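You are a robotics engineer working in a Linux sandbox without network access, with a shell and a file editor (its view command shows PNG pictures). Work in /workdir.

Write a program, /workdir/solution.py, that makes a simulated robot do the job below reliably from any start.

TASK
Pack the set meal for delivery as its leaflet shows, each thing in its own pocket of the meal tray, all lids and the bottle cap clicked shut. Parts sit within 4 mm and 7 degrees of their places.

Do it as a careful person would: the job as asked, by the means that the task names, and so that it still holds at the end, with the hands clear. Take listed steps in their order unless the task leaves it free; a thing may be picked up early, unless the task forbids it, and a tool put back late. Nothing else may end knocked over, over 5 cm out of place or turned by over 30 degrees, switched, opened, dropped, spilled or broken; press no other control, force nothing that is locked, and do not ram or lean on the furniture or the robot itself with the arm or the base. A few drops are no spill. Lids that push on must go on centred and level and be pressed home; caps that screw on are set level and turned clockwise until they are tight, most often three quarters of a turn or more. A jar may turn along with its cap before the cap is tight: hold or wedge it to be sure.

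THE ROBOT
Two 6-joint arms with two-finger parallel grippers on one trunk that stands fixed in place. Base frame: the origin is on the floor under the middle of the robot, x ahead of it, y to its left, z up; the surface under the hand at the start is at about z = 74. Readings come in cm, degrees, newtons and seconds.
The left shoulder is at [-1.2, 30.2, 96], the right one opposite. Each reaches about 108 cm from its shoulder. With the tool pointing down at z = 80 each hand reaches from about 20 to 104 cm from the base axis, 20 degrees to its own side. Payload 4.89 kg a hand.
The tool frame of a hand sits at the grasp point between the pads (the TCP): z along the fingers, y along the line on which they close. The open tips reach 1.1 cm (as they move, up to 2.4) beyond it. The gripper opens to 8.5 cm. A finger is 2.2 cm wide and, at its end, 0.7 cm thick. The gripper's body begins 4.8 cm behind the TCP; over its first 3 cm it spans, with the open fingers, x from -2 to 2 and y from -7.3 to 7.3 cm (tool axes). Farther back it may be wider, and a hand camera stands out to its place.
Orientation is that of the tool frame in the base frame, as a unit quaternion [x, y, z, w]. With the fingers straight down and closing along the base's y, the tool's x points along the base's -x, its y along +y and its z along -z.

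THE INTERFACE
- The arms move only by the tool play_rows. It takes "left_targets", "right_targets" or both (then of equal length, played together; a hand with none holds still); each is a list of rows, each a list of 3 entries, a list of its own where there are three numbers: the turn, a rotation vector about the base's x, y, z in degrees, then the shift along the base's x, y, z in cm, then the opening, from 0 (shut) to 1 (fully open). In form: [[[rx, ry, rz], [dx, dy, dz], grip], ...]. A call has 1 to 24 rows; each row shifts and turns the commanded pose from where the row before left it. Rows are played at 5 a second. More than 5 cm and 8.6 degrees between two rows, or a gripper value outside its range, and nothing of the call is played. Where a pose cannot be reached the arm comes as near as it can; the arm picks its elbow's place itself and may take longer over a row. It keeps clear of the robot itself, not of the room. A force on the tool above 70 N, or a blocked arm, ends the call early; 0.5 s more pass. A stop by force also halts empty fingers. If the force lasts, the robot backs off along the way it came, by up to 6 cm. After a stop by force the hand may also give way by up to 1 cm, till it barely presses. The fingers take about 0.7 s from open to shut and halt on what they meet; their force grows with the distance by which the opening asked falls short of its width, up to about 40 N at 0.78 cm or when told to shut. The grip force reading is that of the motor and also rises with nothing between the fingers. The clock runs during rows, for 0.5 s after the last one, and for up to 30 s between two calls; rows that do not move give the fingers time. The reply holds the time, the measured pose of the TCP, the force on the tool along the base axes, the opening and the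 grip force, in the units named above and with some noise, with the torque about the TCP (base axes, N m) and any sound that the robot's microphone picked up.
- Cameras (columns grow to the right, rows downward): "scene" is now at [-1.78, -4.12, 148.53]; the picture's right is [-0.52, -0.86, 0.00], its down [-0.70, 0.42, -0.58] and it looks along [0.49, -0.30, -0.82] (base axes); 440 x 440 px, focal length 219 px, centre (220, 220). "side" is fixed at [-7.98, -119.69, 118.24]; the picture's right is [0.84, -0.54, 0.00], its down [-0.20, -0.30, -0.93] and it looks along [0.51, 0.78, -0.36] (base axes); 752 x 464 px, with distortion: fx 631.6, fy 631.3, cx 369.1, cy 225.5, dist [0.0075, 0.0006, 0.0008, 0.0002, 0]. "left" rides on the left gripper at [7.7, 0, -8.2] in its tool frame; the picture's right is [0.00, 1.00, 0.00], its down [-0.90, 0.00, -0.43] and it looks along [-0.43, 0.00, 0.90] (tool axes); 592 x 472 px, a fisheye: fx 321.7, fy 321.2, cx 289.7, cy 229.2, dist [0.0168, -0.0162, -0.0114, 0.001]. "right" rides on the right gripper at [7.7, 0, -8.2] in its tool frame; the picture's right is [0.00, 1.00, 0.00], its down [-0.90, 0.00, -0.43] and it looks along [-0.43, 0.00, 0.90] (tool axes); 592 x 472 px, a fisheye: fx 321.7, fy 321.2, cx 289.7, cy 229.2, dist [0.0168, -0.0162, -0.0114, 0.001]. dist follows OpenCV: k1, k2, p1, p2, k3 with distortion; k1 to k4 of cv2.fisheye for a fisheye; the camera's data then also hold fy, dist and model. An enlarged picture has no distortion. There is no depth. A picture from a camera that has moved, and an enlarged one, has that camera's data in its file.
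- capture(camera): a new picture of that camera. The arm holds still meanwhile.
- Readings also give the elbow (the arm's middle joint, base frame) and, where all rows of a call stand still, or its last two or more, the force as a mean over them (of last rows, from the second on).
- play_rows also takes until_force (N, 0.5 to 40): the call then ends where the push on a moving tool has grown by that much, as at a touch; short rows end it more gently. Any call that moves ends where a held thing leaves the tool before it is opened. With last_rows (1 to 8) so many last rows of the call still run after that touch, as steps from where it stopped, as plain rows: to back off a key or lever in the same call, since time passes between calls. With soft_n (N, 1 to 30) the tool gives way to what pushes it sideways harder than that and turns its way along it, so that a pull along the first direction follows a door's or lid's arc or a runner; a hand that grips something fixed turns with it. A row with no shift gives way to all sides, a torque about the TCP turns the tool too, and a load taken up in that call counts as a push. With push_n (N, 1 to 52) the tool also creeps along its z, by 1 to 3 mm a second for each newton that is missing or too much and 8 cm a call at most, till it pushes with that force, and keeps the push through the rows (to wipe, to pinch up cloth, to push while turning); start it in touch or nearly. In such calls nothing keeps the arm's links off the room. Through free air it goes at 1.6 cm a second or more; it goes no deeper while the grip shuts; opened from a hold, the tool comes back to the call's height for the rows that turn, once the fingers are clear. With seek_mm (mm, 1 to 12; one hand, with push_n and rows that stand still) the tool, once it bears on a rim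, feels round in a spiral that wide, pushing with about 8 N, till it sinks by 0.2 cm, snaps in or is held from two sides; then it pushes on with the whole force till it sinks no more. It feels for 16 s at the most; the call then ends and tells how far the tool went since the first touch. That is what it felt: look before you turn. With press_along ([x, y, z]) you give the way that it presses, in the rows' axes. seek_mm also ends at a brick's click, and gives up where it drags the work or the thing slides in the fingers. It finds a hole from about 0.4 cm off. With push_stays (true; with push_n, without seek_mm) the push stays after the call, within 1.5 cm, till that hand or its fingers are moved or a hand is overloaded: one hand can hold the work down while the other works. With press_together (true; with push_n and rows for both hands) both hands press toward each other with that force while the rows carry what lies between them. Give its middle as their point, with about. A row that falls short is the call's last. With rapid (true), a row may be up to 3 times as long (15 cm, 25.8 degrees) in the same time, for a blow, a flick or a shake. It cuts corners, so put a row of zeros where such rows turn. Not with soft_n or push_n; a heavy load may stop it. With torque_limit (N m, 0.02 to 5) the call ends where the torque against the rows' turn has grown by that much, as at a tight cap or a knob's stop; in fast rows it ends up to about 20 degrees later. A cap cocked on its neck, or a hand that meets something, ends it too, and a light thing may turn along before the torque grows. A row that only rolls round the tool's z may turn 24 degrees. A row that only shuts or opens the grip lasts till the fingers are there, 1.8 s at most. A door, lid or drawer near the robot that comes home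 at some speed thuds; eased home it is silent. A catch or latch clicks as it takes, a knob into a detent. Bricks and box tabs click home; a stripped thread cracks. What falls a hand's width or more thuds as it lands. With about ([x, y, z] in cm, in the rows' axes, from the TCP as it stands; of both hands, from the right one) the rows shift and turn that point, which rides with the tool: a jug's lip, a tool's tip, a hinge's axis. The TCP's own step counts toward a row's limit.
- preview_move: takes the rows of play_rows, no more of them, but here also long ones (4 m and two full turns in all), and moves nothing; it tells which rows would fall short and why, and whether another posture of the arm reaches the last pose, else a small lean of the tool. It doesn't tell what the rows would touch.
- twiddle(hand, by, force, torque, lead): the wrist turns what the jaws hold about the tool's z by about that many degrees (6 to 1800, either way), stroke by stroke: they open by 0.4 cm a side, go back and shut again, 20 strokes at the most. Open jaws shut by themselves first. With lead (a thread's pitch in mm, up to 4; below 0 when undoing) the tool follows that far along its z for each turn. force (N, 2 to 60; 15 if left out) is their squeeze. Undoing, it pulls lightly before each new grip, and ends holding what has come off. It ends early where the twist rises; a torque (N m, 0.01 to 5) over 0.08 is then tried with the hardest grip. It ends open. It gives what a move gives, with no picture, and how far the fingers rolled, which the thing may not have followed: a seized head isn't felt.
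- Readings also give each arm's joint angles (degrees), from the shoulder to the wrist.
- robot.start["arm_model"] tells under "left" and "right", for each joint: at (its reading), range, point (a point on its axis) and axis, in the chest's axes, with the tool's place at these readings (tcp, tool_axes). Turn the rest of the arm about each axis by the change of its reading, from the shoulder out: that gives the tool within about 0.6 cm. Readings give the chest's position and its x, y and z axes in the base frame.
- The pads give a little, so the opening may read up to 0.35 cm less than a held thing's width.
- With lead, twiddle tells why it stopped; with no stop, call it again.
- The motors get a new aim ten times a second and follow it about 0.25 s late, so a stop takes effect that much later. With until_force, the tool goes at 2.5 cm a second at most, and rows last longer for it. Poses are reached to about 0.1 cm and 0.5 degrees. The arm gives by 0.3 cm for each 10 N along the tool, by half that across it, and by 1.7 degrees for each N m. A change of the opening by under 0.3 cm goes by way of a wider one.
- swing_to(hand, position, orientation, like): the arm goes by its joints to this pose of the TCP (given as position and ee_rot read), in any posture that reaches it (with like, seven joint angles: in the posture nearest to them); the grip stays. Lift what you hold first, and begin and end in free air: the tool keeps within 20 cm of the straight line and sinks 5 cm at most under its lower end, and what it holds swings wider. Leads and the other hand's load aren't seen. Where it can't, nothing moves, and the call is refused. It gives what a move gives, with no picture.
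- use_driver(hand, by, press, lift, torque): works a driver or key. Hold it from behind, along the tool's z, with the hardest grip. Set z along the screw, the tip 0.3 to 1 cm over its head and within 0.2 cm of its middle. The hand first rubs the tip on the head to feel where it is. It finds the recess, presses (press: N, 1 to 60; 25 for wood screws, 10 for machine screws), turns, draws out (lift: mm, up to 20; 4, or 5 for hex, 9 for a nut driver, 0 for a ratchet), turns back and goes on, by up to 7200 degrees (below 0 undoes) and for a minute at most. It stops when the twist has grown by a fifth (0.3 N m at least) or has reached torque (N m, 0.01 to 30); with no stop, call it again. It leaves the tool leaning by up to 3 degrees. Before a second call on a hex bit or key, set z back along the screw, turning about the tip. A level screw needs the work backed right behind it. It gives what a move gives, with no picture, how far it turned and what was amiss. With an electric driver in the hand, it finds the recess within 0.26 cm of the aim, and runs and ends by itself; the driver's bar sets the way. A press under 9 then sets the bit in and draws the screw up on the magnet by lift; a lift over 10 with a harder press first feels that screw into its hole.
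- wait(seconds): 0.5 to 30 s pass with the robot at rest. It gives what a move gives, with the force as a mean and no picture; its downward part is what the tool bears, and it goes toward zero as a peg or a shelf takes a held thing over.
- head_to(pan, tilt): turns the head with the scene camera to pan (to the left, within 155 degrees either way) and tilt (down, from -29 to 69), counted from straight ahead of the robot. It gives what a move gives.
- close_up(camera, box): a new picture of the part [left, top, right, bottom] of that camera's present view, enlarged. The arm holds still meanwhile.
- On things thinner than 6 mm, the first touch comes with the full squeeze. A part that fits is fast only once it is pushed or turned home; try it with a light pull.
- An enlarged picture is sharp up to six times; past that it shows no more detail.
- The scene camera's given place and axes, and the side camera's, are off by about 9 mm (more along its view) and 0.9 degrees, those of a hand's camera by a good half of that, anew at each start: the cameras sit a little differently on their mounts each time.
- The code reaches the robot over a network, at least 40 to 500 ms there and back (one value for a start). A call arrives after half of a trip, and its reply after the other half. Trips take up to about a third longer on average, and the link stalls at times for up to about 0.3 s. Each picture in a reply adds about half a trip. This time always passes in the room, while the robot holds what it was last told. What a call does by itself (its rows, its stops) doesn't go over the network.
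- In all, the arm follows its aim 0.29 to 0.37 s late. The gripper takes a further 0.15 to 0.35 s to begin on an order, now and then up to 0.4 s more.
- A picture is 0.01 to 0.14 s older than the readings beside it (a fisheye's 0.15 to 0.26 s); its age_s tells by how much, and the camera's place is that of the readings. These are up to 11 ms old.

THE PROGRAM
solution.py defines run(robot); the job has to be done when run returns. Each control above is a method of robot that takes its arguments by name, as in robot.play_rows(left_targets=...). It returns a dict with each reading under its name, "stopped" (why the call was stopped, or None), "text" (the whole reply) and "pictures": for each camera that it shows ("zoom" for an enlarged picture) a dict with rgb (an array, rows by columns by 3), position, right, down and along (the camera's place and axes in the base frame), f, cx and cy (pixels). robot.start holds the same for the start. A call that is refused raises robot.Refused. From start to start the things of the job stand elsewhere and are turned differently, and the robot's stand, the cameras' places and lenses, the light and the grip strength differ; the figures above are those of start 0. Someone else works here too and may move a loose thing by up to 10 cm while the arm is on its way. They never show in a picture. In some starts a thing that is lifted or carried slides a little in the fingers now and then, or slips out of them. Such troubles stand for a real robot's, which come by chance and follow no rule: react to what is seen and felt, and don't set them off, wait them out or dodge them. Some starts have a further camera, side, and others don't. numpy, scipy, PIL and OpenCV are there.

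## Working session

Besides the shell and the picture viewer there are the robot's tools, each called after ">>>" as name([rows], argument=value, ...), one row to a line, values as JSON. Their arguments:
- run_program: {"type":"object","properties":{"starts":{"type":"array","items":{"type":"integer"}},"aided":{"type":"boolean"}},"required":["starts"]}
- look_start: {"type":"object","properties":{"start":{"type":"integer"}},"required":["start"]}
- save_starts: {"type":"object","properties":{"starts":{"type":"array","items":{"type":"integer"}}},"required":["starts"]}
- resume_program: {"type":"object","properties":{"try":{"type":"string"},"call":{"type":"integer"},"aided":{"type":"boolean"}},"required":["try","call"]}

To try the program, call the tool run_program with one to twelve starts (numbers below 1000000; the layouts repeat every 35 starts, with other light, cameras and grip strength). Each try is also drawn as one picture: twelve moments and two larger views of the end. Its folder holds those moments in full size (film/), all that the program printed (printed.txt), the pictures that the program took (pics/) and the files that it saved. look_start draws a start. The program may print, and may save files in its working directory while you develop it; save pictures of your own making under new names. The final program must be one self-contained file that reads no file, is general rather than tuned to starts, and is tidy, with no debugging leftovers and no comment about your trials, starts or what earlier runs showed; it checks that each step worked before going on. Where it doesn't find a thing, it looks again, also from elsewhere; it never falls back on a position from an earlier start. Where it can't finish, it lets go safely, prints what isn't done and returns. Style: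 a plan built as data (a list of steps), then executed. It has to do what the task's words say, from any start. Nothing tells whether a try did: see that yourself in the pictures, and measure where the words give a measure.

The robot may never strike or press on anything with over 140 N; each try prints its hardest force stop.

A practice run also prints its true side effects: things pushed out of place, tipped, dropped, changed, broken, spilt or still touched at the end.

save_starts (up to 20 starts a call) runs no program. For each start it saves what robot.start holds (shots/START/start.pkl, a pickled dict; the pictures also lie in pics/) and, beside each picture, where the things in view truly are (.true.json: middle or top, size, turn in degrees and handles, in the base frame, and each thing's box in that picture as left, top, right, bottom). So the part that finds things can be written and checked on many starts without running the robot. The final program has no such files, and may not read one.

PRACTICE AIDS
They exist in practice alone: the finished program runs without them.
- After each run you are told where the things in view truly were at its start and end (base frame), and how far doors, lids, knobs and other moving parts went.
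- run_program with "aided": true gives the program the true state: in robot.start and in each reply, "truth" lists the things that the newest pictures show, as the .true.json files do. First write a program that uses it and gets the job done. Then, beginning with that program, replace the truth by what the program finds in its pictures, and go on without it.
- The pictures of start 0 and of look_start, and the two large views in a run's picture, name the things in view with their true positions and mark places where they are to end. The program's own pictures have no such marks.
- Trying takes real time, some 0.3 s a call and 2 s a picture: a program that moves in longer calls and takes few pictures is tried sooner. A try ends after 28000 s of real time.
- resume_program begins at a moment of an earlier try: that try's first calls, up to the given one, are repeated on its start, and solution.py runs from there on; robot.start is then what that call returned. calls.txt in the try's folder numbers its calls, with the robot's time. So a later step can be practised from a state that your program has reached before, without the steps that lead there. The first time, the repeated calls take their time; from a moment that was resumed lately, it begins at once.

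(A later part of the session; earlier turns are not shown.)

```bash
cd /workdir && cat src/f_room.py src/g_plan.py
```

```text
# ---------------------------------------------------------------- the table and what stands on it

WORK_RADIUS = 60.0  # the meal's things are looked for within this distance of the tray
ROLLING_RANGE = 36.0  # how far a fallen thing may get
TALLEST = 26.0  # what cannot be seen through is taken to be this tall
PASS_ASIDE, PASS_ABOVE = 2.3, 1.2  # the gaps kept on the way
SAG = 1.3  # how much lower a load may hang than it was gripped


def convex_depth(cells):
    """Signed distance, in cells, from the border of their convex hull; positive inside."""
    hull = np.zeros(cells.shape, np.uint8)
    cv2.fillConvexPoly(hull, cv2.convexHull(np.argwhere(cells)[:, ::-1].astype(np.int32)), 1)
    return ndimage.distance_transform_edt(hull) - ndimage.distance_transform_edt(1 - hull)


class Room:
    """The tray, the meal's things, the table's outline, and the heights of all that does not belong to the meal."""

    def __init__(self, tray):
        self.tray, self.loose, self.done, self.ignored = tray, [], [], []
        self.grid = Grid(tray.xy.copy(), 76.0, 1.0)
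        self.depth = -tray.gap(self.grid.xy)
        self.set_heights(np.where(self.depth > -4, 0.0, TALLEST))

    def seat(self, step):
        """The thing of this step as it sits when packed."""
        kind, foot = KINDS[step.kind], TABLE + POCKET_FLOOR
        if step.onto:
            foot += KINDS[step.onto].height - kind.sink
        return Thing(kind, *self.tray.pocket(step.onto or step.kind), foot)

    def steps_for(self, kind):
        """The steps still to do with things of this kind, those that can be done now first."""
        steps = [step for step in PLAN if step.kind == kind.name and step not in self.done]
        return sorted(steps, key=lambda step: bool(step.onto) and Step(step.onto) not in self.done)

    @property
    def packed(self):
        return [self.seat(step) for step in self.done]

    def without(self, thing):
        """The same room, less whatever stands just where this thing does."""
        room = copy(self)
        room.ignored = self.ignored + [thing.xy]
        return room

    def set_heights(self, heights):
        """Specks among the heights may be shadows: they are passed over on the way, but forbid no grasp."""
        self.heights = heights
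        real = ndimage.binary_dilation(heights > 3, iterations=2) | ndimage.binary_opening(heights, np.ones((4, 4)))
        solid = (np.arange(TALLEST + 14)[:, None, None] <= heights) & (heights > 0) & real
        self.distances = ndimage.distance_transform_edt(~solid) - ndimage.distance_transform_edt(solid) + solid - 0.5

    def add(self, things):
        """Notes loose things. What was taken for something foreign, just where one is clearly seen, is that thing."""
        self.loose += things
        own = np.zeros(self.heights.shape, bool)
        for thing in things:
            own |= (thing.score > CLEAR_MATCH) & (thing.gap(self.grid.xy) < 3) & (self.heights < thing.kind.height + 4)
        self.set_heights(np.where(own, 0, self.heights))

    def trace_table(self, views):
        """Finds how far inside the table's edge each cell lies."""
        bare = ndimage.binary_opening(bare_share(views, self.grid, 0.45) > 0.3, np.ones((2, 2)))
        labels, _ = ndimage.label(ndimage.binary_dilation(bare, iterations=2))
        table = bare & np.isin(labels, labels[bare & (self.tray.gap(self.grid.xy) < 8)])
        for thing in [self.tray] + self.loose:
            table |= thing.gap(self.grid.xy) < 0
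        self.depth = convex_depth(table)

    def carve(self, views, bases):
        """Space is free where a view looks through it at the bare table, the tray or one of the meal's things."""
        free = np.zeros((int(TALLEST), self.grid.size, self.grid.size), bool)
        for view in views:
            clear = bare_table(view)
            for thing in [self.tray] + self.loose + self.packed:
                clear |= view.silhouette(thing.hull(1.0))
            clear = cv2.erode(clear.astype(np.uint8), np.ones((5, 5)))
            for z, level in enumerate(free, 1):
                values, seen = view.read(view.plane(self.grid, TABLE + z)[0], clear)
                level |= seen & (values > 0)
        heights = np.cumprod(~free, 0).sum(0) * (self.depth > 3)
        near = self.depth > -12
        for base in bases:
            near |= length(self.grid.xy - base[:2]) < 50
        self.set_heights(np.where(convex_depth(near) > 0, heights, TALLEST))

    def strays(self, views, kind, centre):
        """The places about a point where one of a thing's colours shows on what was free table, the likeliest first."""
        grid = Grid(centre, ROLLING_RANGE, 0.5)
        for view, thing in product(views, self.solids):
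            view.usable[view.silhouette(thing.hull(0.5))] = 0
        layer = Layer(views, grid, TABLE + 1.2)
        free = ((self.heights == 0) & (self.depth > 3))[self.grid.index(grid.xy)] & layer.seen
        match = np.max([colour_match(layer.colours, face.colour) for face in kind.sides[:1] or kind.faces], 0) * free
        match = ndimage.gaussian_filter(match, 0.25 * kind.narrow / grid.cell)
        peaks = (match == ndimage.maximum_filter(match, 31)) & (match > 0.3)
        return list(grid.xy[peaks][np.argsort(-match[peaks])])

    @property
    def solids(self):
        return [thing for thing in [self.tray] + self.loose + self.packed
                if all(length(thing.xy - xy) > 0.01 for xy in self.ignored)]

    def distance(self, points):
        """How far points are from everything but the table's top."""
        cells = np.moveaxis((points - lift3(self.grid.xy[0, 0], TABLE))[..., ::-1], -1, 0)
        distance = ndimage.map_coordinates(self.distances, cells, order=1, mode="nearest")
        for thing in self.solids:
            aside, above = thing.gap(points[..., :2]), points[..., 2] - thing.top
            gap = np.where((aside > 0) & (above > 0), np.hypot(aside, above), np.maximum(aside, above))
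            distance = np.minimum(distance, gap)
        return distance

    def clearance(self, arm, poses, opening, load=None):
        """For each tool pose, the least gap left by the hand, the arm and the load."""
        points, radii = arm.body(poses, opening, load)
        over_table = points[..., 2] - TABLE + np.where(radii > 0, 0.0, 1.0)
        return (np.minimum(self.distance(points), over_table) - radii).min(-1)

    def passing_heights(self, arm, poses):
        """For each tool pose, the least height at which the hand, the arm and the load pass over everything."""
        points, radii = arm.body(poses, max(arm.opening, arm.width), arm.load)
        skyline, rise = TABLE + self.heights.astype(np.float32), -np.inf
        for thing in self.solids:
            skyline = np.maximum(skyline, (thing.gap(self.grid.xy) < 0.4) * np.float32(thing.top))
        if arm.load:
            skyline[skyline > TABLE] += SAG
        for radius in np.unique(radii):
            reach, part = radius + PASS_ASIDE, points[..., radii == radius, :]
            widened = cv2.dilate(skyline, (length(Grid(np.zeros(2), reach, 1.0).xy) <= reach).astype(np.uint8))
            rise = np.maximum(rise, (widened[self.grid.index(part[..., :2])] + radius - part[..., 2]).max(-1))
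        return poses.place[..., 2] + rise + PASS_ABOVE


# ---------------------------------------------------------------- choosing grasps and ways

HIGH = TABLE + 30.0  # the TCP's height for looking round and for waiting
LEANS = (0, 8, -8, 15, -15, 22, -22, 30, 40, 48)
RELEASE_GAP = 0.25  # between each pad and the thing when it is let go
PLACE_RISE = 4.0
TIPPING = 57.0  # a bar that leans so far over its long edge sinks onto its next face
NEIGHBOURHOOD = 16.0  # what stands this near to a thing may be in the way of getting at it
CRUISE = TABLE + 10.7  # on long ways an empty hand stays above the tallest loose thing, wherever that stands


@dataclass
class Grasp:
    arm: Arm
    thing: Thing
    pose: Pose  # of the tool, in the thing's frame
    span: float
    opening: float
    cost: float

    @property
    def rise(self):
        return look_rise(self.thing.kind)


def look_rise(kind):
    """How far above its grasp the hand stops to measure a thing."""
    return max(kind.height - kind.hold + 2.0, 4.0, 0.3 * kind.length)


def grasp_pose(kind, turn, lean, along):
    """The tool's pose in a thing's frame, with the pads centred on its axis or `along` from its middle."""
    pose, tip = Pose.of((0, 0, 0), turn, lean), tip_reach(kind.span(turn))
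    pad = pose.carry(box_points((-1.1, 0, tip - 3.7), (1.1, 0, tip), 0.1))
    heights = pad[:, 2] - pad[:, 2].min() + kind.hold
    touching = (heights >= kind.widest[0]) & (heights <= kind.widest[1])
    return pose.shifted(lift3((along, 0) - pad[touching, :2].mean(0), kind.hold - pad[:, 2].min()))


def symmetries(thing):
    """The thing's pose in each of the turns that leave it the same."""
    return [replace(thing, yaw=thing.yaw + turn).pose for turn in range(0, 360, 180 if thing.kind.width else 10)]


def stance_costs(room, arm, poses, opening, rise, roomy):
    """How awkward it is to bring the hand straight down into each of these poses; infinite where it cannot be done."""
    poses = Pose.stack(poses)
    (low, roll), (high, _) = (arm.posture(poses.raised(z))[:2] for z in (0, rise))
    spare, costs = np.minimum(low, high), np.full(len(low), np.inf)
    able = (spare > 0.15) & (np.abs(roll) < 169)
    if able.any():
        gap = room.clearance(arm, poses[able], opening)
        costs[able] = (np.where(gap > -0.1, 5 * np.maximum(1 - gap / roomy, 0) ** 2, np.inf)
                       + 0.4 * np.maximum(2.0 - spare[able], 0) + 0.002 * np.abs(roll[able]))
    return costs + sum(10 * (pose.apart(poses) < 15) for pose in arm.shunned)


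def best_release(room, arm, load, seat):
    """The best pose in which to set a load on a seat, and its cost."""
    seats, tool = symmetries(seat), load.pose.inverse()
    costs = stance_costs(room.without(seat), arm, [pose @ tool for pose in seats], load.span + 2 * RELEASE_GAP,
                         PLACE_RISE, 0.9 if seat.foot == TABLE else 0.25)
    return seats[costs.argmin()], costs.min()


def grasp_shapes(kind, rough):
    """The (turn, lean, along, cost) of grasps, the plainest first; rough ones will do for moving a thing nearer."""
    reach = kind.length / 2 - 1.6
    turns = {0: 0.0, 90: 2.5} if kind.stubby else {0: 0.0}
    alongs = [0.0] if kind.length < 7 else [0.0, -0.3 * reach, 0.3 * reach]
    if rough and kind.width:
        turns |= {sign * skew: 0.15 * skew for skew in (12, 24, 36) for sign in (-1, 1)}
        alongs += [share * reach for share in (-1, -0.65, 0.65, 1)]
    shapes = [(turn, lean, along, cost + (0.06 if lean > 0 else -0.09) * lean + 0.5 * abs(along))
              for turn, cost in turns.items() for lean in LEANS for along in alongs if rough or lean <= 30]
    return sorted(shapes, key=lambda shape: shape[3])


def best_grasp(room, arms, thing, seat=None):
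    """The best grasp of a thing that also lets the same hand set it on the seat, if one is given."""
    best, kind, room = None, thing.kind, room.without(thing)
    for turn, lean, along, plainness in grasp_shapes(kind, seat is None):
        if best and best.cost < plainness + 0.5:
            break
        pose, span, skew = grasp_pose(kind, turn, lean, along), kind.span(turn), np.radians(abs(wrap(turn, 90)))
        across = span / np.cos(skew) + 3.0 * np.tan(skew)
        picks = [stand @ pose for stand in symmetries(thing)]
        for arm in arms:
            if seat and not arm.calibrated:
                continue
            cost = plainness + 0.01 * length(thing.xy - arm.base[:2]) + (0 if arm.calibrated else 3)
            options = []
            for gap, extra in ((0.7, 0.0), (0.4, 0.8)) if arm.calibrated else ((1.2, 0.0),):
                opening = min(across + 2 * gap, FULL_OPENING)
                costs = stance_costs(room, arm, picks, opening, look_rise(kind), 0.9) + extra
                if opening > across + 0.7:
                    options.append((costs.min(), opening, costs.argmin()))
            pick_cost, opening, index = min(options, default=(np.inf, 0, 0))
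            cost += pick_cost
            if seat and cost < np.inf:
                cost += best_release(room, arm, Load(kind, pose.inverse(), span), seat)[1]
            if cost < (best.cost if best else np.inf):
                best = Grasp(arm, thing, thing.pose.inverse() @ picks[index], span, opening, cost)
    return best


def best_slide(room, arms, thing):
    """How to draw a flat thing over the table till it can be gripped: an arm, its pose on top, and the shift."""
    room, kind, presses = room.without(thing), thing.kind, []
    alongs = (0, -0.33, 0.33) if kind.width else (0,)
    for yaw, lean, along in product(range(0, 360, 10), (30, 42, 54), alongs):
        pose = Pose.of((0, 0, 0), yaw, lean)
        spot = thing.xy + along * kind.length * heading(thing.yaw) + 0.2 * kind.narrow * heading(yaw)
        presses.append(pose.shifted(lift3(spot, thing.top) - pose.carry(fingertips(0)[0])))
    shifts = lift3(Grid(np.zeros(2), 14, 2.0).xy.reshape(-1, 2), 0.0) if kind.height < 4 else []
    for shift in sorted(shifts, key=length):
        way = np.outer((0, 0.25, 0.5, 0.75, 1), shift)
        if room.distance(thing.hull() + way[1:, None]).min() < 0.8:
            continue
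        for arm in arms:
            costs = sum(stance_costs(room, arm, [pose.shifted(step) for pose in presses], 0.0, 2.5, 0.9)
                        for step in way[::2])
            if costs.min() < np.inf and best_grasp(room, arms, replace(thing, xy=thing.xy + 0.85 * shift[:2])):
                return arm, presses[costs.argmin()], shift
    return None


def rescue_options(kind, pose, turn):
    """Ways to grip a thing that leans or lies: the thing's pose, the tool's, and how awkward that is."""
    span = kind.span(turn)
    tips, floor = fingertips(span), pose.carry(kind.corners())[:, 2].min() + 0.1
    if pose.axes[2, 2] > -0.7:
        spins = turn3("z", range(0, 360, 180 if kind.width else 10))
    else:  # what stands on its head is gripped as if it lay, so that it gets a quarter turn
        spins = [turn3("z", yaw) @ turn3("y", 90) @ turn3("z", spin) for yaw in range(0, 360, 20) for spin in (0, 180)]
    for lean in (0, 15, -15, 30, -30) + (52, 60, 68) * bool(kind.sides):
        held = grasp_pose(kind, turn, lean, 0.0)
        for spin, rise in product(spins, (0.0, 0.25, 0.5) + (1.0,) * (kind.height > 3)):
            stand = turned_about(kind.middle, pose, spin)
            tool = (stand @ held).raised(rise)
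            roll, lack = abs(tool.axes[2, 1]), floor - tool.carry(tips)[:, 2].min()
            if roll > 0.57 or not -42 < tool.lean < 64:
                continue
            if kind.sides and lack > 0 and abs(tool.lean) > 10:
                tool = tool.shifted(tool.axes[:, 0] * np.clip(lack / tool.axes[2, 0], -1, 1))
            spare = tool.carry(tips)[:, 2].min() - floor
            if spare - roll * (span / 2 + 1.2) > -0.25 * kind.narrow:
                lowest = min(spare, (stand.inverse() @ tool).carry(tips)[:, 2].min(), 0)
                slant = 0.02 * abs(lean) + 0.03 * abs(tool.lean) + 4.8 * roll
                yield stand, tool, slant + 6 * (rise / kind.height + lowest ** 2)


def rescue_grasp(room, arms, kind, pose):
    """The best grasp for standing a fallen thing up: an arm, the tool's pose, the load and the opening; or None."""
    best = (np.inf, None)
    for turn in (0, 90) if kind.stubby else (0,):
        span, options = kind.span(turn), list(rescue_options(kind, pose, turn))
        for arm, (gap, extra) in product([arm for arm in arms if arm.calibrated and options], ((0.9, 0.0), (0.5, 1.0))):
            stands, tools, costs = zip(*options)
            total = stance_costs(room, arm, tools, span + 2 * gap, 5.0, 0.25) + costs + extra
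            at = total.argmin()
            if total[at] < best[0]:
                best = (total[at], (arm, tools[at], Load(kind, tools[at].inverse() @ stands[at], span), span + 2 * gap))
    return best[1]


def as_it_rests(kind, pose):
    """A kind and a pose by which a thing that lies, or stands on its head, can be moved without being turned over."""
    if abs(pose.axes[2, 2]) > 0.7:
        return kind, turned_about(kind.middle, pose, turn3("x", 180 * (pose.axes[2, 2] < 0)))
    high = kind.narrow
    lying = replace(kind, length=kind.height, width=kind.length, height=high,
                    hold=0.2 * high, widest=(0.3 * high, 0.7 * high))
    return lying, Pose(pose.carry(kind.middle) - lying.middle, turn3("z", bearing(pose.axes[:2, 2])))


def tipped(load):
    """A bar in the hand as it will lie once the hand has leaned it over its edge and let it go."""
    edge = np.array([0, -load.span / 2, 0])
    leaning = turned_about(edge, Pose(np.array([0, load.span, 0.7]), np.eye(3)), turn3("x", TIPPING))
    return replace(load, pose=load.pose @ leaning.inverse())


def stopovers(room, arm, load, origin, seat):
    """The load as it can be left at free places on the table, those on the way from origin to seat first."""
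    kind = load.kind
    spots = room.grid.xy[::2, ::2][room.depth[::2, ::2] > 5]
    spots = spots[room.distance(lift3(spots, TABLE + 0.5)) > kind.narrow / 2 + 2.5]
    for xy in spots[np.argsort(1.2 * length(spots - origin) + length(spots - seat.xy))][:500]:
        for yaw in range(0, 180, 30 if kind.width else 180):
            stop = Thing(kind, xy, float(yaw), TABLE)
            rim = stop.hull()
            if room.distance(rim).min() > 2.5 and room.depth[room.grid.index(rim[:, :2])].min() > 3:
                stand, cost = best_release(room, arm, load, stop)
                if cost < 2.0:
                    yield replace(stop, yaw=float(bearing(stand.axes[:2, 0])))


def route(room, arm, goal):
    """Poses that lead over all that is on the way to the goal. A load goes slowly, low, and over the table."""
    start, load = arm.pose, arm.load
    far = length(goal.place[:2] - start.place[:2])
    bows, swerves = ((0, 0.1, -0.1, 0.2, -0.2, 0.33, -0.33), (0, 0.12, -0.12)) if load else ((0, 0.15, -0.15), (0,))
    ways = arm.arcs(goal, 2.0 if load else 3.5, min(far, 50) * np.array(list(product(bows, swerves))))
    if load:
        ramps = [end.place[2] - 0.7 * length(ways.place[..., :2] - end.place[:2]) for end in (start, goal)]
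        heights = np.maximum(*ramps)
    else:
        heights = max(start.place[2], goal.place[2], CRUISE * (far > 10))
    for _ in range(3):
        passing = room.passing_heights(arm, arm.within_reach(ways.at_height(heights)))
        heights = np.maximum(heights, ndimage.maximum_filter1d(passing, 3))
    ways = arm.within_reach(ways.at_height(ndimage.grey_closing(heights, (1, 4), mode="nearest")))
    heights, tolls = ways.place[..., 2], 1.0
    if load:
        xy = ways.place[..., :2]
        tolls = (1 + 0.6 * (heights - heights.min()) + np.clip(3 - room.tray.gap(xy), 0, 3)
                 + 3 * np.clip(5 - room.depth[room.grid.index(xy)], 0, 8))
    steps = length(np.diff(ways.place, axis=1, prepend=ways.place[:, :1]))
    way = ways[(steps * tolls).sum(1).argmin()]
    up, down = ([arm.within_reach(end.at_height(z)) for z in np.arange(end.place[2] + 2, top - 1, 2 if load else 4)]
                for end, top in ((start, way.place[0, 2]), (goal, way.place[-1, 2])))
    return up + list(way) + down[::-1] + [goal]
```

```bash
cd /workdir && sed -n 1,330p src/h_work.py
```

```text
# ---------------------------------------------------------------- the job

TRIES, STEP_TIME = 10, 900.0  # a step is given up after so many tries or seconds
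ARMS_LENGTH = 60.0  # the tray is looked for this far to each side, and twice as far ahead
NEARBY = 14.0  # a thing that is not where it had been is first looked for within this distance
# The views of the tray that calibrate a camera: the hand's turn, height, lean and distance from the middle.
TRAY_VIEWS = ((0, 30, 0, 6), (-70, 14, 0, 2), (-120, 26, 0, 2), (120, 26, 12, 2), (70, 14, -10, 2))
NUDGES = ((0, 0), (0, 0), (0.12, 0.07), (-0.12, -0.07))  # along and across a seat, for one aim after another


def coverage(view, pose, points):
    """How well the camera that took this view would see the points with its hand in another pose."""
    move = view.tool @ pose.inverse()
    points = move.carry(points)
    way = view.place - points
    return view.sample(points[None])[1][0] * np.clip((way @ move.axes[:, 2] / length(way) - 0.6) / 0.25, 0, 1)


def between_pads(tool, thing):
    """The thing's pose in the tool frame once the pads have centred and squared it."""
    across = tool.axes[:2, 1]
    squared = replace(thing, xy=thing.xy - across * ((thing.xy - tool.place[:2]) @ across),
                      yaw=thing.yaw + wrap(tool.yaw - thing.yaw, 90))
    return tool.inverse() @ squared.pose


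def is_seated(pose, seat):
    """Whether a thing in this pose lies level on the bottom of its seat."""
    foot = pose.carry(seat.kind.corners())[:len(seat.hull()) // 2]
    return bool(np.abs(foot[:, 2] - seat.foot).max() < 0.25 and seat.gap(foot[:, :2]).max() < 0.45)


class Packer:
    def __init__(self, robot):
        self.link = Link(robot)
        self.arms = [Arm(self.link, hand) for hand in HANDS]
        self.room, self.out = None, list(self.arms)
        self.falls = {}  # for each kind, where one last fell
        self.tray_just_found = False

    # ---- moving

    def park(self, arm):
        side = 20 if arm.hand == "left" else -20
        arm.opening = FULL_OPENING if arm.pose.place[2] > HIGH - 1 else arm.opening
        arm.follow(route(self.room, arm, Pose.of(lift3(arm.base[:2] + 34 * heading(side), HIGH), 0)))
        self.out.remove(arm)

    def travel(self, arm, goal):
        for other in [other for other in self.out if other is not arm]:
            self.park(other)
        self.out = [arm]
        arm.follow(route(self.room, arm, goal), rest=2)

    # ---- looking

    def look_from(self, arm, pose):
        """An empty hand's view from a pose, or from wherever it is held up on the way there."""
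        with suppress(Trouble):
            self.travel(arm, arm.within_reach(pose))
            if arm.opening < FULL_OPENING:
                arm.set_opening(FULL_OPENING)
        return arm.look()

    def find_tray(self):
        """Spots the tray in the first pictures or, failing that, with the head turned to one side after another."""
        views = [arm.first_view for arm in self.arms] + [View(self.link.robot.start, "scene")]
        for pan in (0, 35, -35, 70, -70, None):
            sights = [spot_tray([view], np.array([ARMS_LENGTH, 0.0]), ARMS_LENGTH, TABLE + TRAY_TOP) for view in views]
            tray, score = max(sights, key=lambda sight: sight[1])
            note('tray', tray.xy, tray.yaw, score)  #dbg
            if score > LEAST_TRAY_MATCH:
                return tray
            if pan is not None:
                self.link.call("head_to", pan=pan, tilt=50)
                views = [View(self.link.robot.capture(camera="scene"), "scene")]
        raise Trouble("the tray is not in sight")

    def calibrate(self, arm):
        """Views of the tray from all round give its pose, and show how the camera really sits on the hand."""
        room, known, views = self.room, self.room.tray, []
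        outward = bearing(room.tray.xy - arm.base[:2])
        for turn, rise, lean, back in TRAY_VIEWS:
            place = lift3(room.tray.xy - back * heading(outward + turn), TABLE + rise)
            views.append(self.look_from(arm, Pose.of(place, outward + turn, lean)))
            if len(views) == 1:
                room.tray = spot_tray(views, room.tray.xy, 8, room.tray.top)[0]
        tray, arm.mount, share, _ = fit_tray(views, room.tray, mount=arm.mount, spans=(1.2, 0.8, 0.5, 0.25, 0.15, 0.15))
        note('calibrated', arm.hand, tray.xy, tray.yaw, arm.mount, share)  #dbg
        if any(other.calibrated for other in self.arms) and length(known.xy - tray.xy) < 0.6:
            arm.bias, tray = lift3(known.xy - tray.xy, 0.0), known
        room.tray, arm.calibrated = tray, share > 1.5 * LEAST_AGREEMENT
        return views

    def look_over(self, cells, had, most):
        """Takes the views that add most to what has been seen of these points."""
        room, options, chosen = self.room, [], []
        arms = [arm for arm in self.arms if arm.calibrated]
        for xy in room.grid.xy[::8, ::8].reshape(-1, 2):
            for arm in arms:
                outward = bearing(xy - arm.base[:2])
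                below, beyond = room.depth[room.grid.index(np.array([xy, xy + 12 * heading(outward)]))]
                farther = length(xy - arm.base[:2]) - min(length(xy - other.base[:2]) for other in arms)
                if below < -12 or beyond < -4 or length(cells[:, :2] - xy).min() > 25 or farther > 15:
                    continue
                for turn, lean in ((0, 0), (80, 0), (-80, 0), (155, 25), (-155, 25)):
                    pose = Pose.of(lift3(xy, HIGH), outward + turn, lean)
                    if arm.reaches(pose):
                        options.append((arm, pose, coverage(arm.first_view, pose, cells)))
        while options and len(chosen) < most:
            arm, pose, cover = max(options, key=lambda option: option[2] @ 0.35 ** had)
            if cover @ 0.35 ** had < min(4.0, 0.05 * len(cells)):
                break
            had = had + cover
            chosen.append((arm, pose))
            options = [option for option in options if length(option[1].place - pose.place) > 10]
        views = []
        for arm in sorted(arms, key=lambda arm: arm not in self.out):
            poses = [pose for owner, pose in chosen if owner is arm]
            while poses:
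                nearest = int(np.argmin([arm.strides(pose, ROW_SHIFT) for pose in poses]))
                views.append(self.look_from(arm, poses.pop(nearest)))
        return views

    def lacking(self):
        """The kinds, each as often as it is lacking, that are neither packed nor known to stand somewhere."""
        kinds = [KINDS[step.kind] for step in PLAN if step not in self.room.done]
        for thing in self.room.loose:
            kinds.remove(thing.kind)
        return kinds

    def spot(self, views, centre, radius, strict=False):
        """Notes the lacking things that the views show; if strict, only clear ones where the table was free."""
        room, grid = self.room, Grid(centre, radius + 10, 0.25)
        cells = room.grid.index(grid.xy)
        allowed = (room.tray.gap(grid.xy) > 0.5) & (length(grid.xy - centre) < radius)
        allowed &= room.distances[0][cells] > 0.5 if strict else room.depth[cells] > -8
        candidates = spot_things(views, set(self.lacking()), grid, TABLE, allowed)
        room.add(choose_apart(candidates, self.lacking(), room.loose, CLEAR_MATCH if strict else LEAST_MATCH))
        note('spotted', [(t.kind.name, t.xy.round(1).tolist(), round(t.score, 2)) for t in room.loose], 'lacking', [k.name for k in self.lacking()])  #dbg

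    def cells(self, centre, radius):
        room = self.room
        wanted = (room.depth > -3) & (length(room.grid.xy - centre) < radius) & (room.tray.gap(room.grid.xy) > 0)
        return lift3(room.grid.xy[::3, ::3][wanted[::3, ::3]], TABLE + 2)

    def survey(self):
        self.room = Room(self.find_tray())
        room, views = self.room, []
        for arm in self.arms:
            self.park(arm)
        arms = sorted(self.arms, key=lambda arm: length(room.tray.xy - arm.base[:2]))
        for arm in arms:
            if arm is arms[0] or length(room.tray.xy - arm.base[:2]) < 88:
                views += self.calibrate(arm)
        room.trace_table(views)
        cells = self.cells(room.tray.xy, WORK_RADIUS - 6)
        views += self.look_over(cells, sum(coverage(view, view.tool, cells) for view in views), 18)
        for arm in arms:
            own = [view for view in views if view.camera == arm.hand]
            if own:
                arm.cast = colour_cast(own)
                for view in own:
                    view.rebalance(arm.cast)
        room.trace_table(views)
        self.spot(views, room.tray.xy, WORK_RADIUS)
        room.trace_table(views)
        room.carve(views, [arm.base for arm in arms])
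        dump_room(self)  #dbg

    def search(self, centre, radius, strict=False):
        cells = self.cells(centre, radius)
        views = self.look_over(cells, np.zeros(len(cells)), 18 if radius > NEARBY else 4)
        self.spot(views, centre, radius, strict)
        return views

    def look_round(self, centre):
        """Close views of a place from all sides."""
        arms = [arm for arm in self.arms if arm.calibrated]
        arm = min(arms, key=lambda arm: length(centre - arm.base[:2]) - 10 * (arm in self.out))
        outward, views = bearing(centre - arm.base[:2]), []
        for turn, lean in ((-145, 0), (-72, 0), (0, 0), (72, 0), (145, 0)):
            pose = arm.within_reach(Pose.of(lift3(centre, TABLE + 16), outward + turn, lean))
            views.append(self.look_from(arm, pose.at_height(max(pose.place[2], self.room.passing_heights(arm, pose)))))
        return views

    def hide_things(self, view, tray):
        """Leaves the meal's things out of a view, the packed ones where they would be in this tray."""
        room = copy(self.room)
        room.tray = tray
        for thing in room.packed + room.loose:
            view.hide(thing.kind, thing.pose, 0.05)
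        return view

    def track_tray(self, arm, view, focus):
        """Measures the tray anew; says whether it is known from here, and else goes to look for it from above."""
        room, views = self.room, []
        tray, _, share, count = fit_tray([self.hide_things(view, room.tray)], room.tray, focus)
        note('  tray', tray.xy - room.tray.xy, round(tray.yaw - room.tray.yaw, 2), round(share, 2), count)  #dbg
        known, self.tray_just_found = self.tray_just_found, False
        if share > LEAST_AGREEMENT and count > 15:
            room.tray, known = tray, True
        if known:
            return True
        for turn in (-60, 60, 0, -120, 120):
            yaw = bearing(room.tray.xy - arm.base[:2]) + turn
            self.travel(arm, arm.within_reach(Pose.of(lift3(room.tray.xy + 2 * heading(yaw), TABLE + 24), yaw)))
            views.append(arm.look())
            if len(views) > 1:
                rough = spot_tray(views, room.tray.xy, 14, room.tray.top)[0]
                cleared = [self.hide_things(deepcopy(view), rough) for view in views]
                tray, _, share, count = fit_tray(cleared, rough, spans=(1.2, 0.8, 0.5, 0.25, 0.15))
                note('!! tray sought', tray.xy - room.tray.xy, round(tray.yaw - room.tray.yaw, 2), round(share, 2), count)  #dbg
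                if share > LEAST_AGREEMENT and count > 80:
                    room.tray, self.tray_just_found = tray, True
                    return False
        raise Trouble("the tray was not found again")

    # ---- handling

    def may_have_rolled(self, kind):
        return kind.bar and kind in self.falls

    def measure(self, arm, thing, wary):
        """Measures a loose thing from close by, and returns how far it stands from where it was believed to be."""
        view, kind = arm.look(), thing.kind
        shapes = (kind, kind.on_its_side()) if self.may_have_rolled(kind) else (kind,)
        fits = [fit_standing(view, replace(thing, kind=shape), 2.6, 8.0) for shape in shapes]
        seen = max(fits, key=lambda fit: fit.score)
        tag('pick', thing, seen)  #dbg
        shift, upturned = length(seen.xy - thing.xy), shows_hollow([view], kind, seen.pose)
        if seen.score < LEAST_FIT or upturned or (wary or shift > 1.0) and not fills_its_place(view, seen):
            self.room.loose.remove(thing)
            raise Missing(f"the {kind.name} was not standing where it had been", kind, thing.xy)
        thing.xy, thing.yaw = seen.xy, seen.yaw
        thing.blank = bool(kind.lettering) and lettering_ripple(view, kind, seen.pose) < LEAST_RIPPLE
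        if kind.lettering: note('  ripple %.3f' % lettering_ripple(view, kind, seen.pose))  #dbg
        return shift

    def slide(self, thing, arm, pose, shift):
        """Presses the shut fingers on a thing and draws it over the table."""
        note('== slide', thing.kind.name, arm.hand, pose.place, pose.yaw, pose.lean, shift)  #dbg
        arm.opening = FULL_OPENING
        self.travel(arm, arm.within_reach(pose.raised(4.0)))
        if self.measure(arm, thing, True) < 1.0:
            arm.set_opening(0.0)
            arm.follow([pose.raised(1.0)], 1.5)
            if arm.lower(pose.place[2] - 1.0, 3.0, 0.25):
                felt('touched', arm, pose)  #dbg
                arm.play(arm.rows_through([arm.pose.shifted(shift)], 0.6), push_n=7.0, press_along=[0, 0, -1])
            felt('slid', arm, pose)  #dbg
            arm.follow([arm.within_reach(arm.pose.raised(4.0))])
            self.room.loose.remove(thing)
            self.search(thing.xy + shift[:2], NEARBY)

    def pick(self, grasp, wary):
        """Grips a thing; returns False if it stands elsewhere than believed, so that the grasp needs a new plan."""
        arm, thing = grasp.arm, grasp.thing
        arm.opening = grasp.opening
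        self.travel(arm, (thing.pose @ grasp.pose).raised(grasp.rise))
        if self.measure(arm, thing, wary) > 1.0:
            return False
        if self.grip(grasp):
            return True
        self.room.loose.remove(thing)
        raise Missing(f"the {thing.kind.name} was not gripped", thing.kind, thing.xy)

    def grip(self, grasp):
        """Goes down round the thing and shuts the fingers; says whether they hold it, else backs off."""
        arm, thing, goal = grasp.arm, grasp.thing, grasp.thing.pose @ grasp.pose
        arm.settle(goal.at_height(arm.pose.place[2]), 0.15)
        if not arm.lower(goal.place[2] + 0.05, 6.0, 0.5):
            arm.settle(goal, 0.15)
            arm.set_opening(0.0)
            note('  gripped', arm.width, grasp.span, arm.force, (goal.inverse() @ arm.pose).place)  #dbg
            if abs(arm.width - grasp.span) < 0.45:
                arm.load = Load(thing.kind, between_pads(arm.pose, thing), arm.width)
                self.room.loose.remove(thing)
                return True
            arm.set_opening(max(grasp.opening, arm.width + 0.5))
        arm.follow([goal.raised(grasp.rise)])
        return False

    def lookout(self, arm, goal):
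        """A pose over the goal from which the camera sees the seat, past the load or through it."""
        kind = arm.load.kind
        wide = kind.narrow
        for rise in np.arange(1.5 if kind.see_through else 3.0, 12, 1.5):
            if kind.see_through:
                shifts = [(0.0, 0.0)]
            elif kind.width:
                shifts = [(0.0, side * (1.3 * wide + 0.6)) for side in (1, -1)]
            else:
                shifts = [(max(wide + 0.3 - rise * np.tan(np.radians(36 - goal.lean)), 0.0), 0.0)]
            poses = [goal.shifted(lift3(turn2(goal.yaw) @ shift, kind.sink + rise)) for shift in shifts]
            for pose in sorted(poses, key=lambda pose: length(pose.place[:2] - self.room.tray.xy)):
                if arm.reaches(pose) and self.room.clearance(arm, pose, arm.width, arm.load) > SAG:
                    return pose
        return arm.within_reach(goal.raised(kind.sink + 5.0))

    def aim(self, arm, step, nudge):
        """Measures the load and its seat in one picture; returns the tool's pose that seats it, or None if unsure."""
        room, load = self.room, arm.load
        seat = room.seat(step)
        stand, cost = best_release(room, arm, load, seat)
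        if cost == np.inf:
            raise Trouble(f"the {step.kind} cannot be put in place as it is held")
        self.travel(arm, self.lookout(arm, stand @ load.pose.inverse()))
        view, expected = arm.look(), arm.pose @ load.pose
        pose, score = fit_held(view, load.kind, expected)
        if score < LEAST_FIT:
            raise Trouble(f"the {step.kind} does not sit properly in the fingers")
        load.pose = arm.pose.inverse() @ pose
        view.hide(load.kind, pose, 0.1)
        below = step.onto and fit_standing(view, room.seat(Step(step.onto)), 0.3, 2.0)
        if step.onto: tag('below', room.seat(Step(step.onto)), below)  #dbg
        slid = length(pose.carry(load.kind.corners()) - expected.carry(load.kind.corners())).max() > 0.8
        if not self.track_tray(arm, view, seat.xy) or slid:
            return None
        target = below if below and below.score > LEAST_FIT else room.seat(step)
        target = replace(seat, xy=target.xy + turn2(target.yaw) @ nudge,
                         yaw=target.yaw + bearing(stand.axes[:2, 0]) - seat.yaw)
        return target.pose @ load.pose.inverse()

    def insert(self, arm, step, goal):
        """Lowers the load into its seat and presses a lid till it clicks; says whether it went home, else backs off."""
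        kind, floor, clicks = arm.load.kind, goal.place[2], self.link.clicks
```

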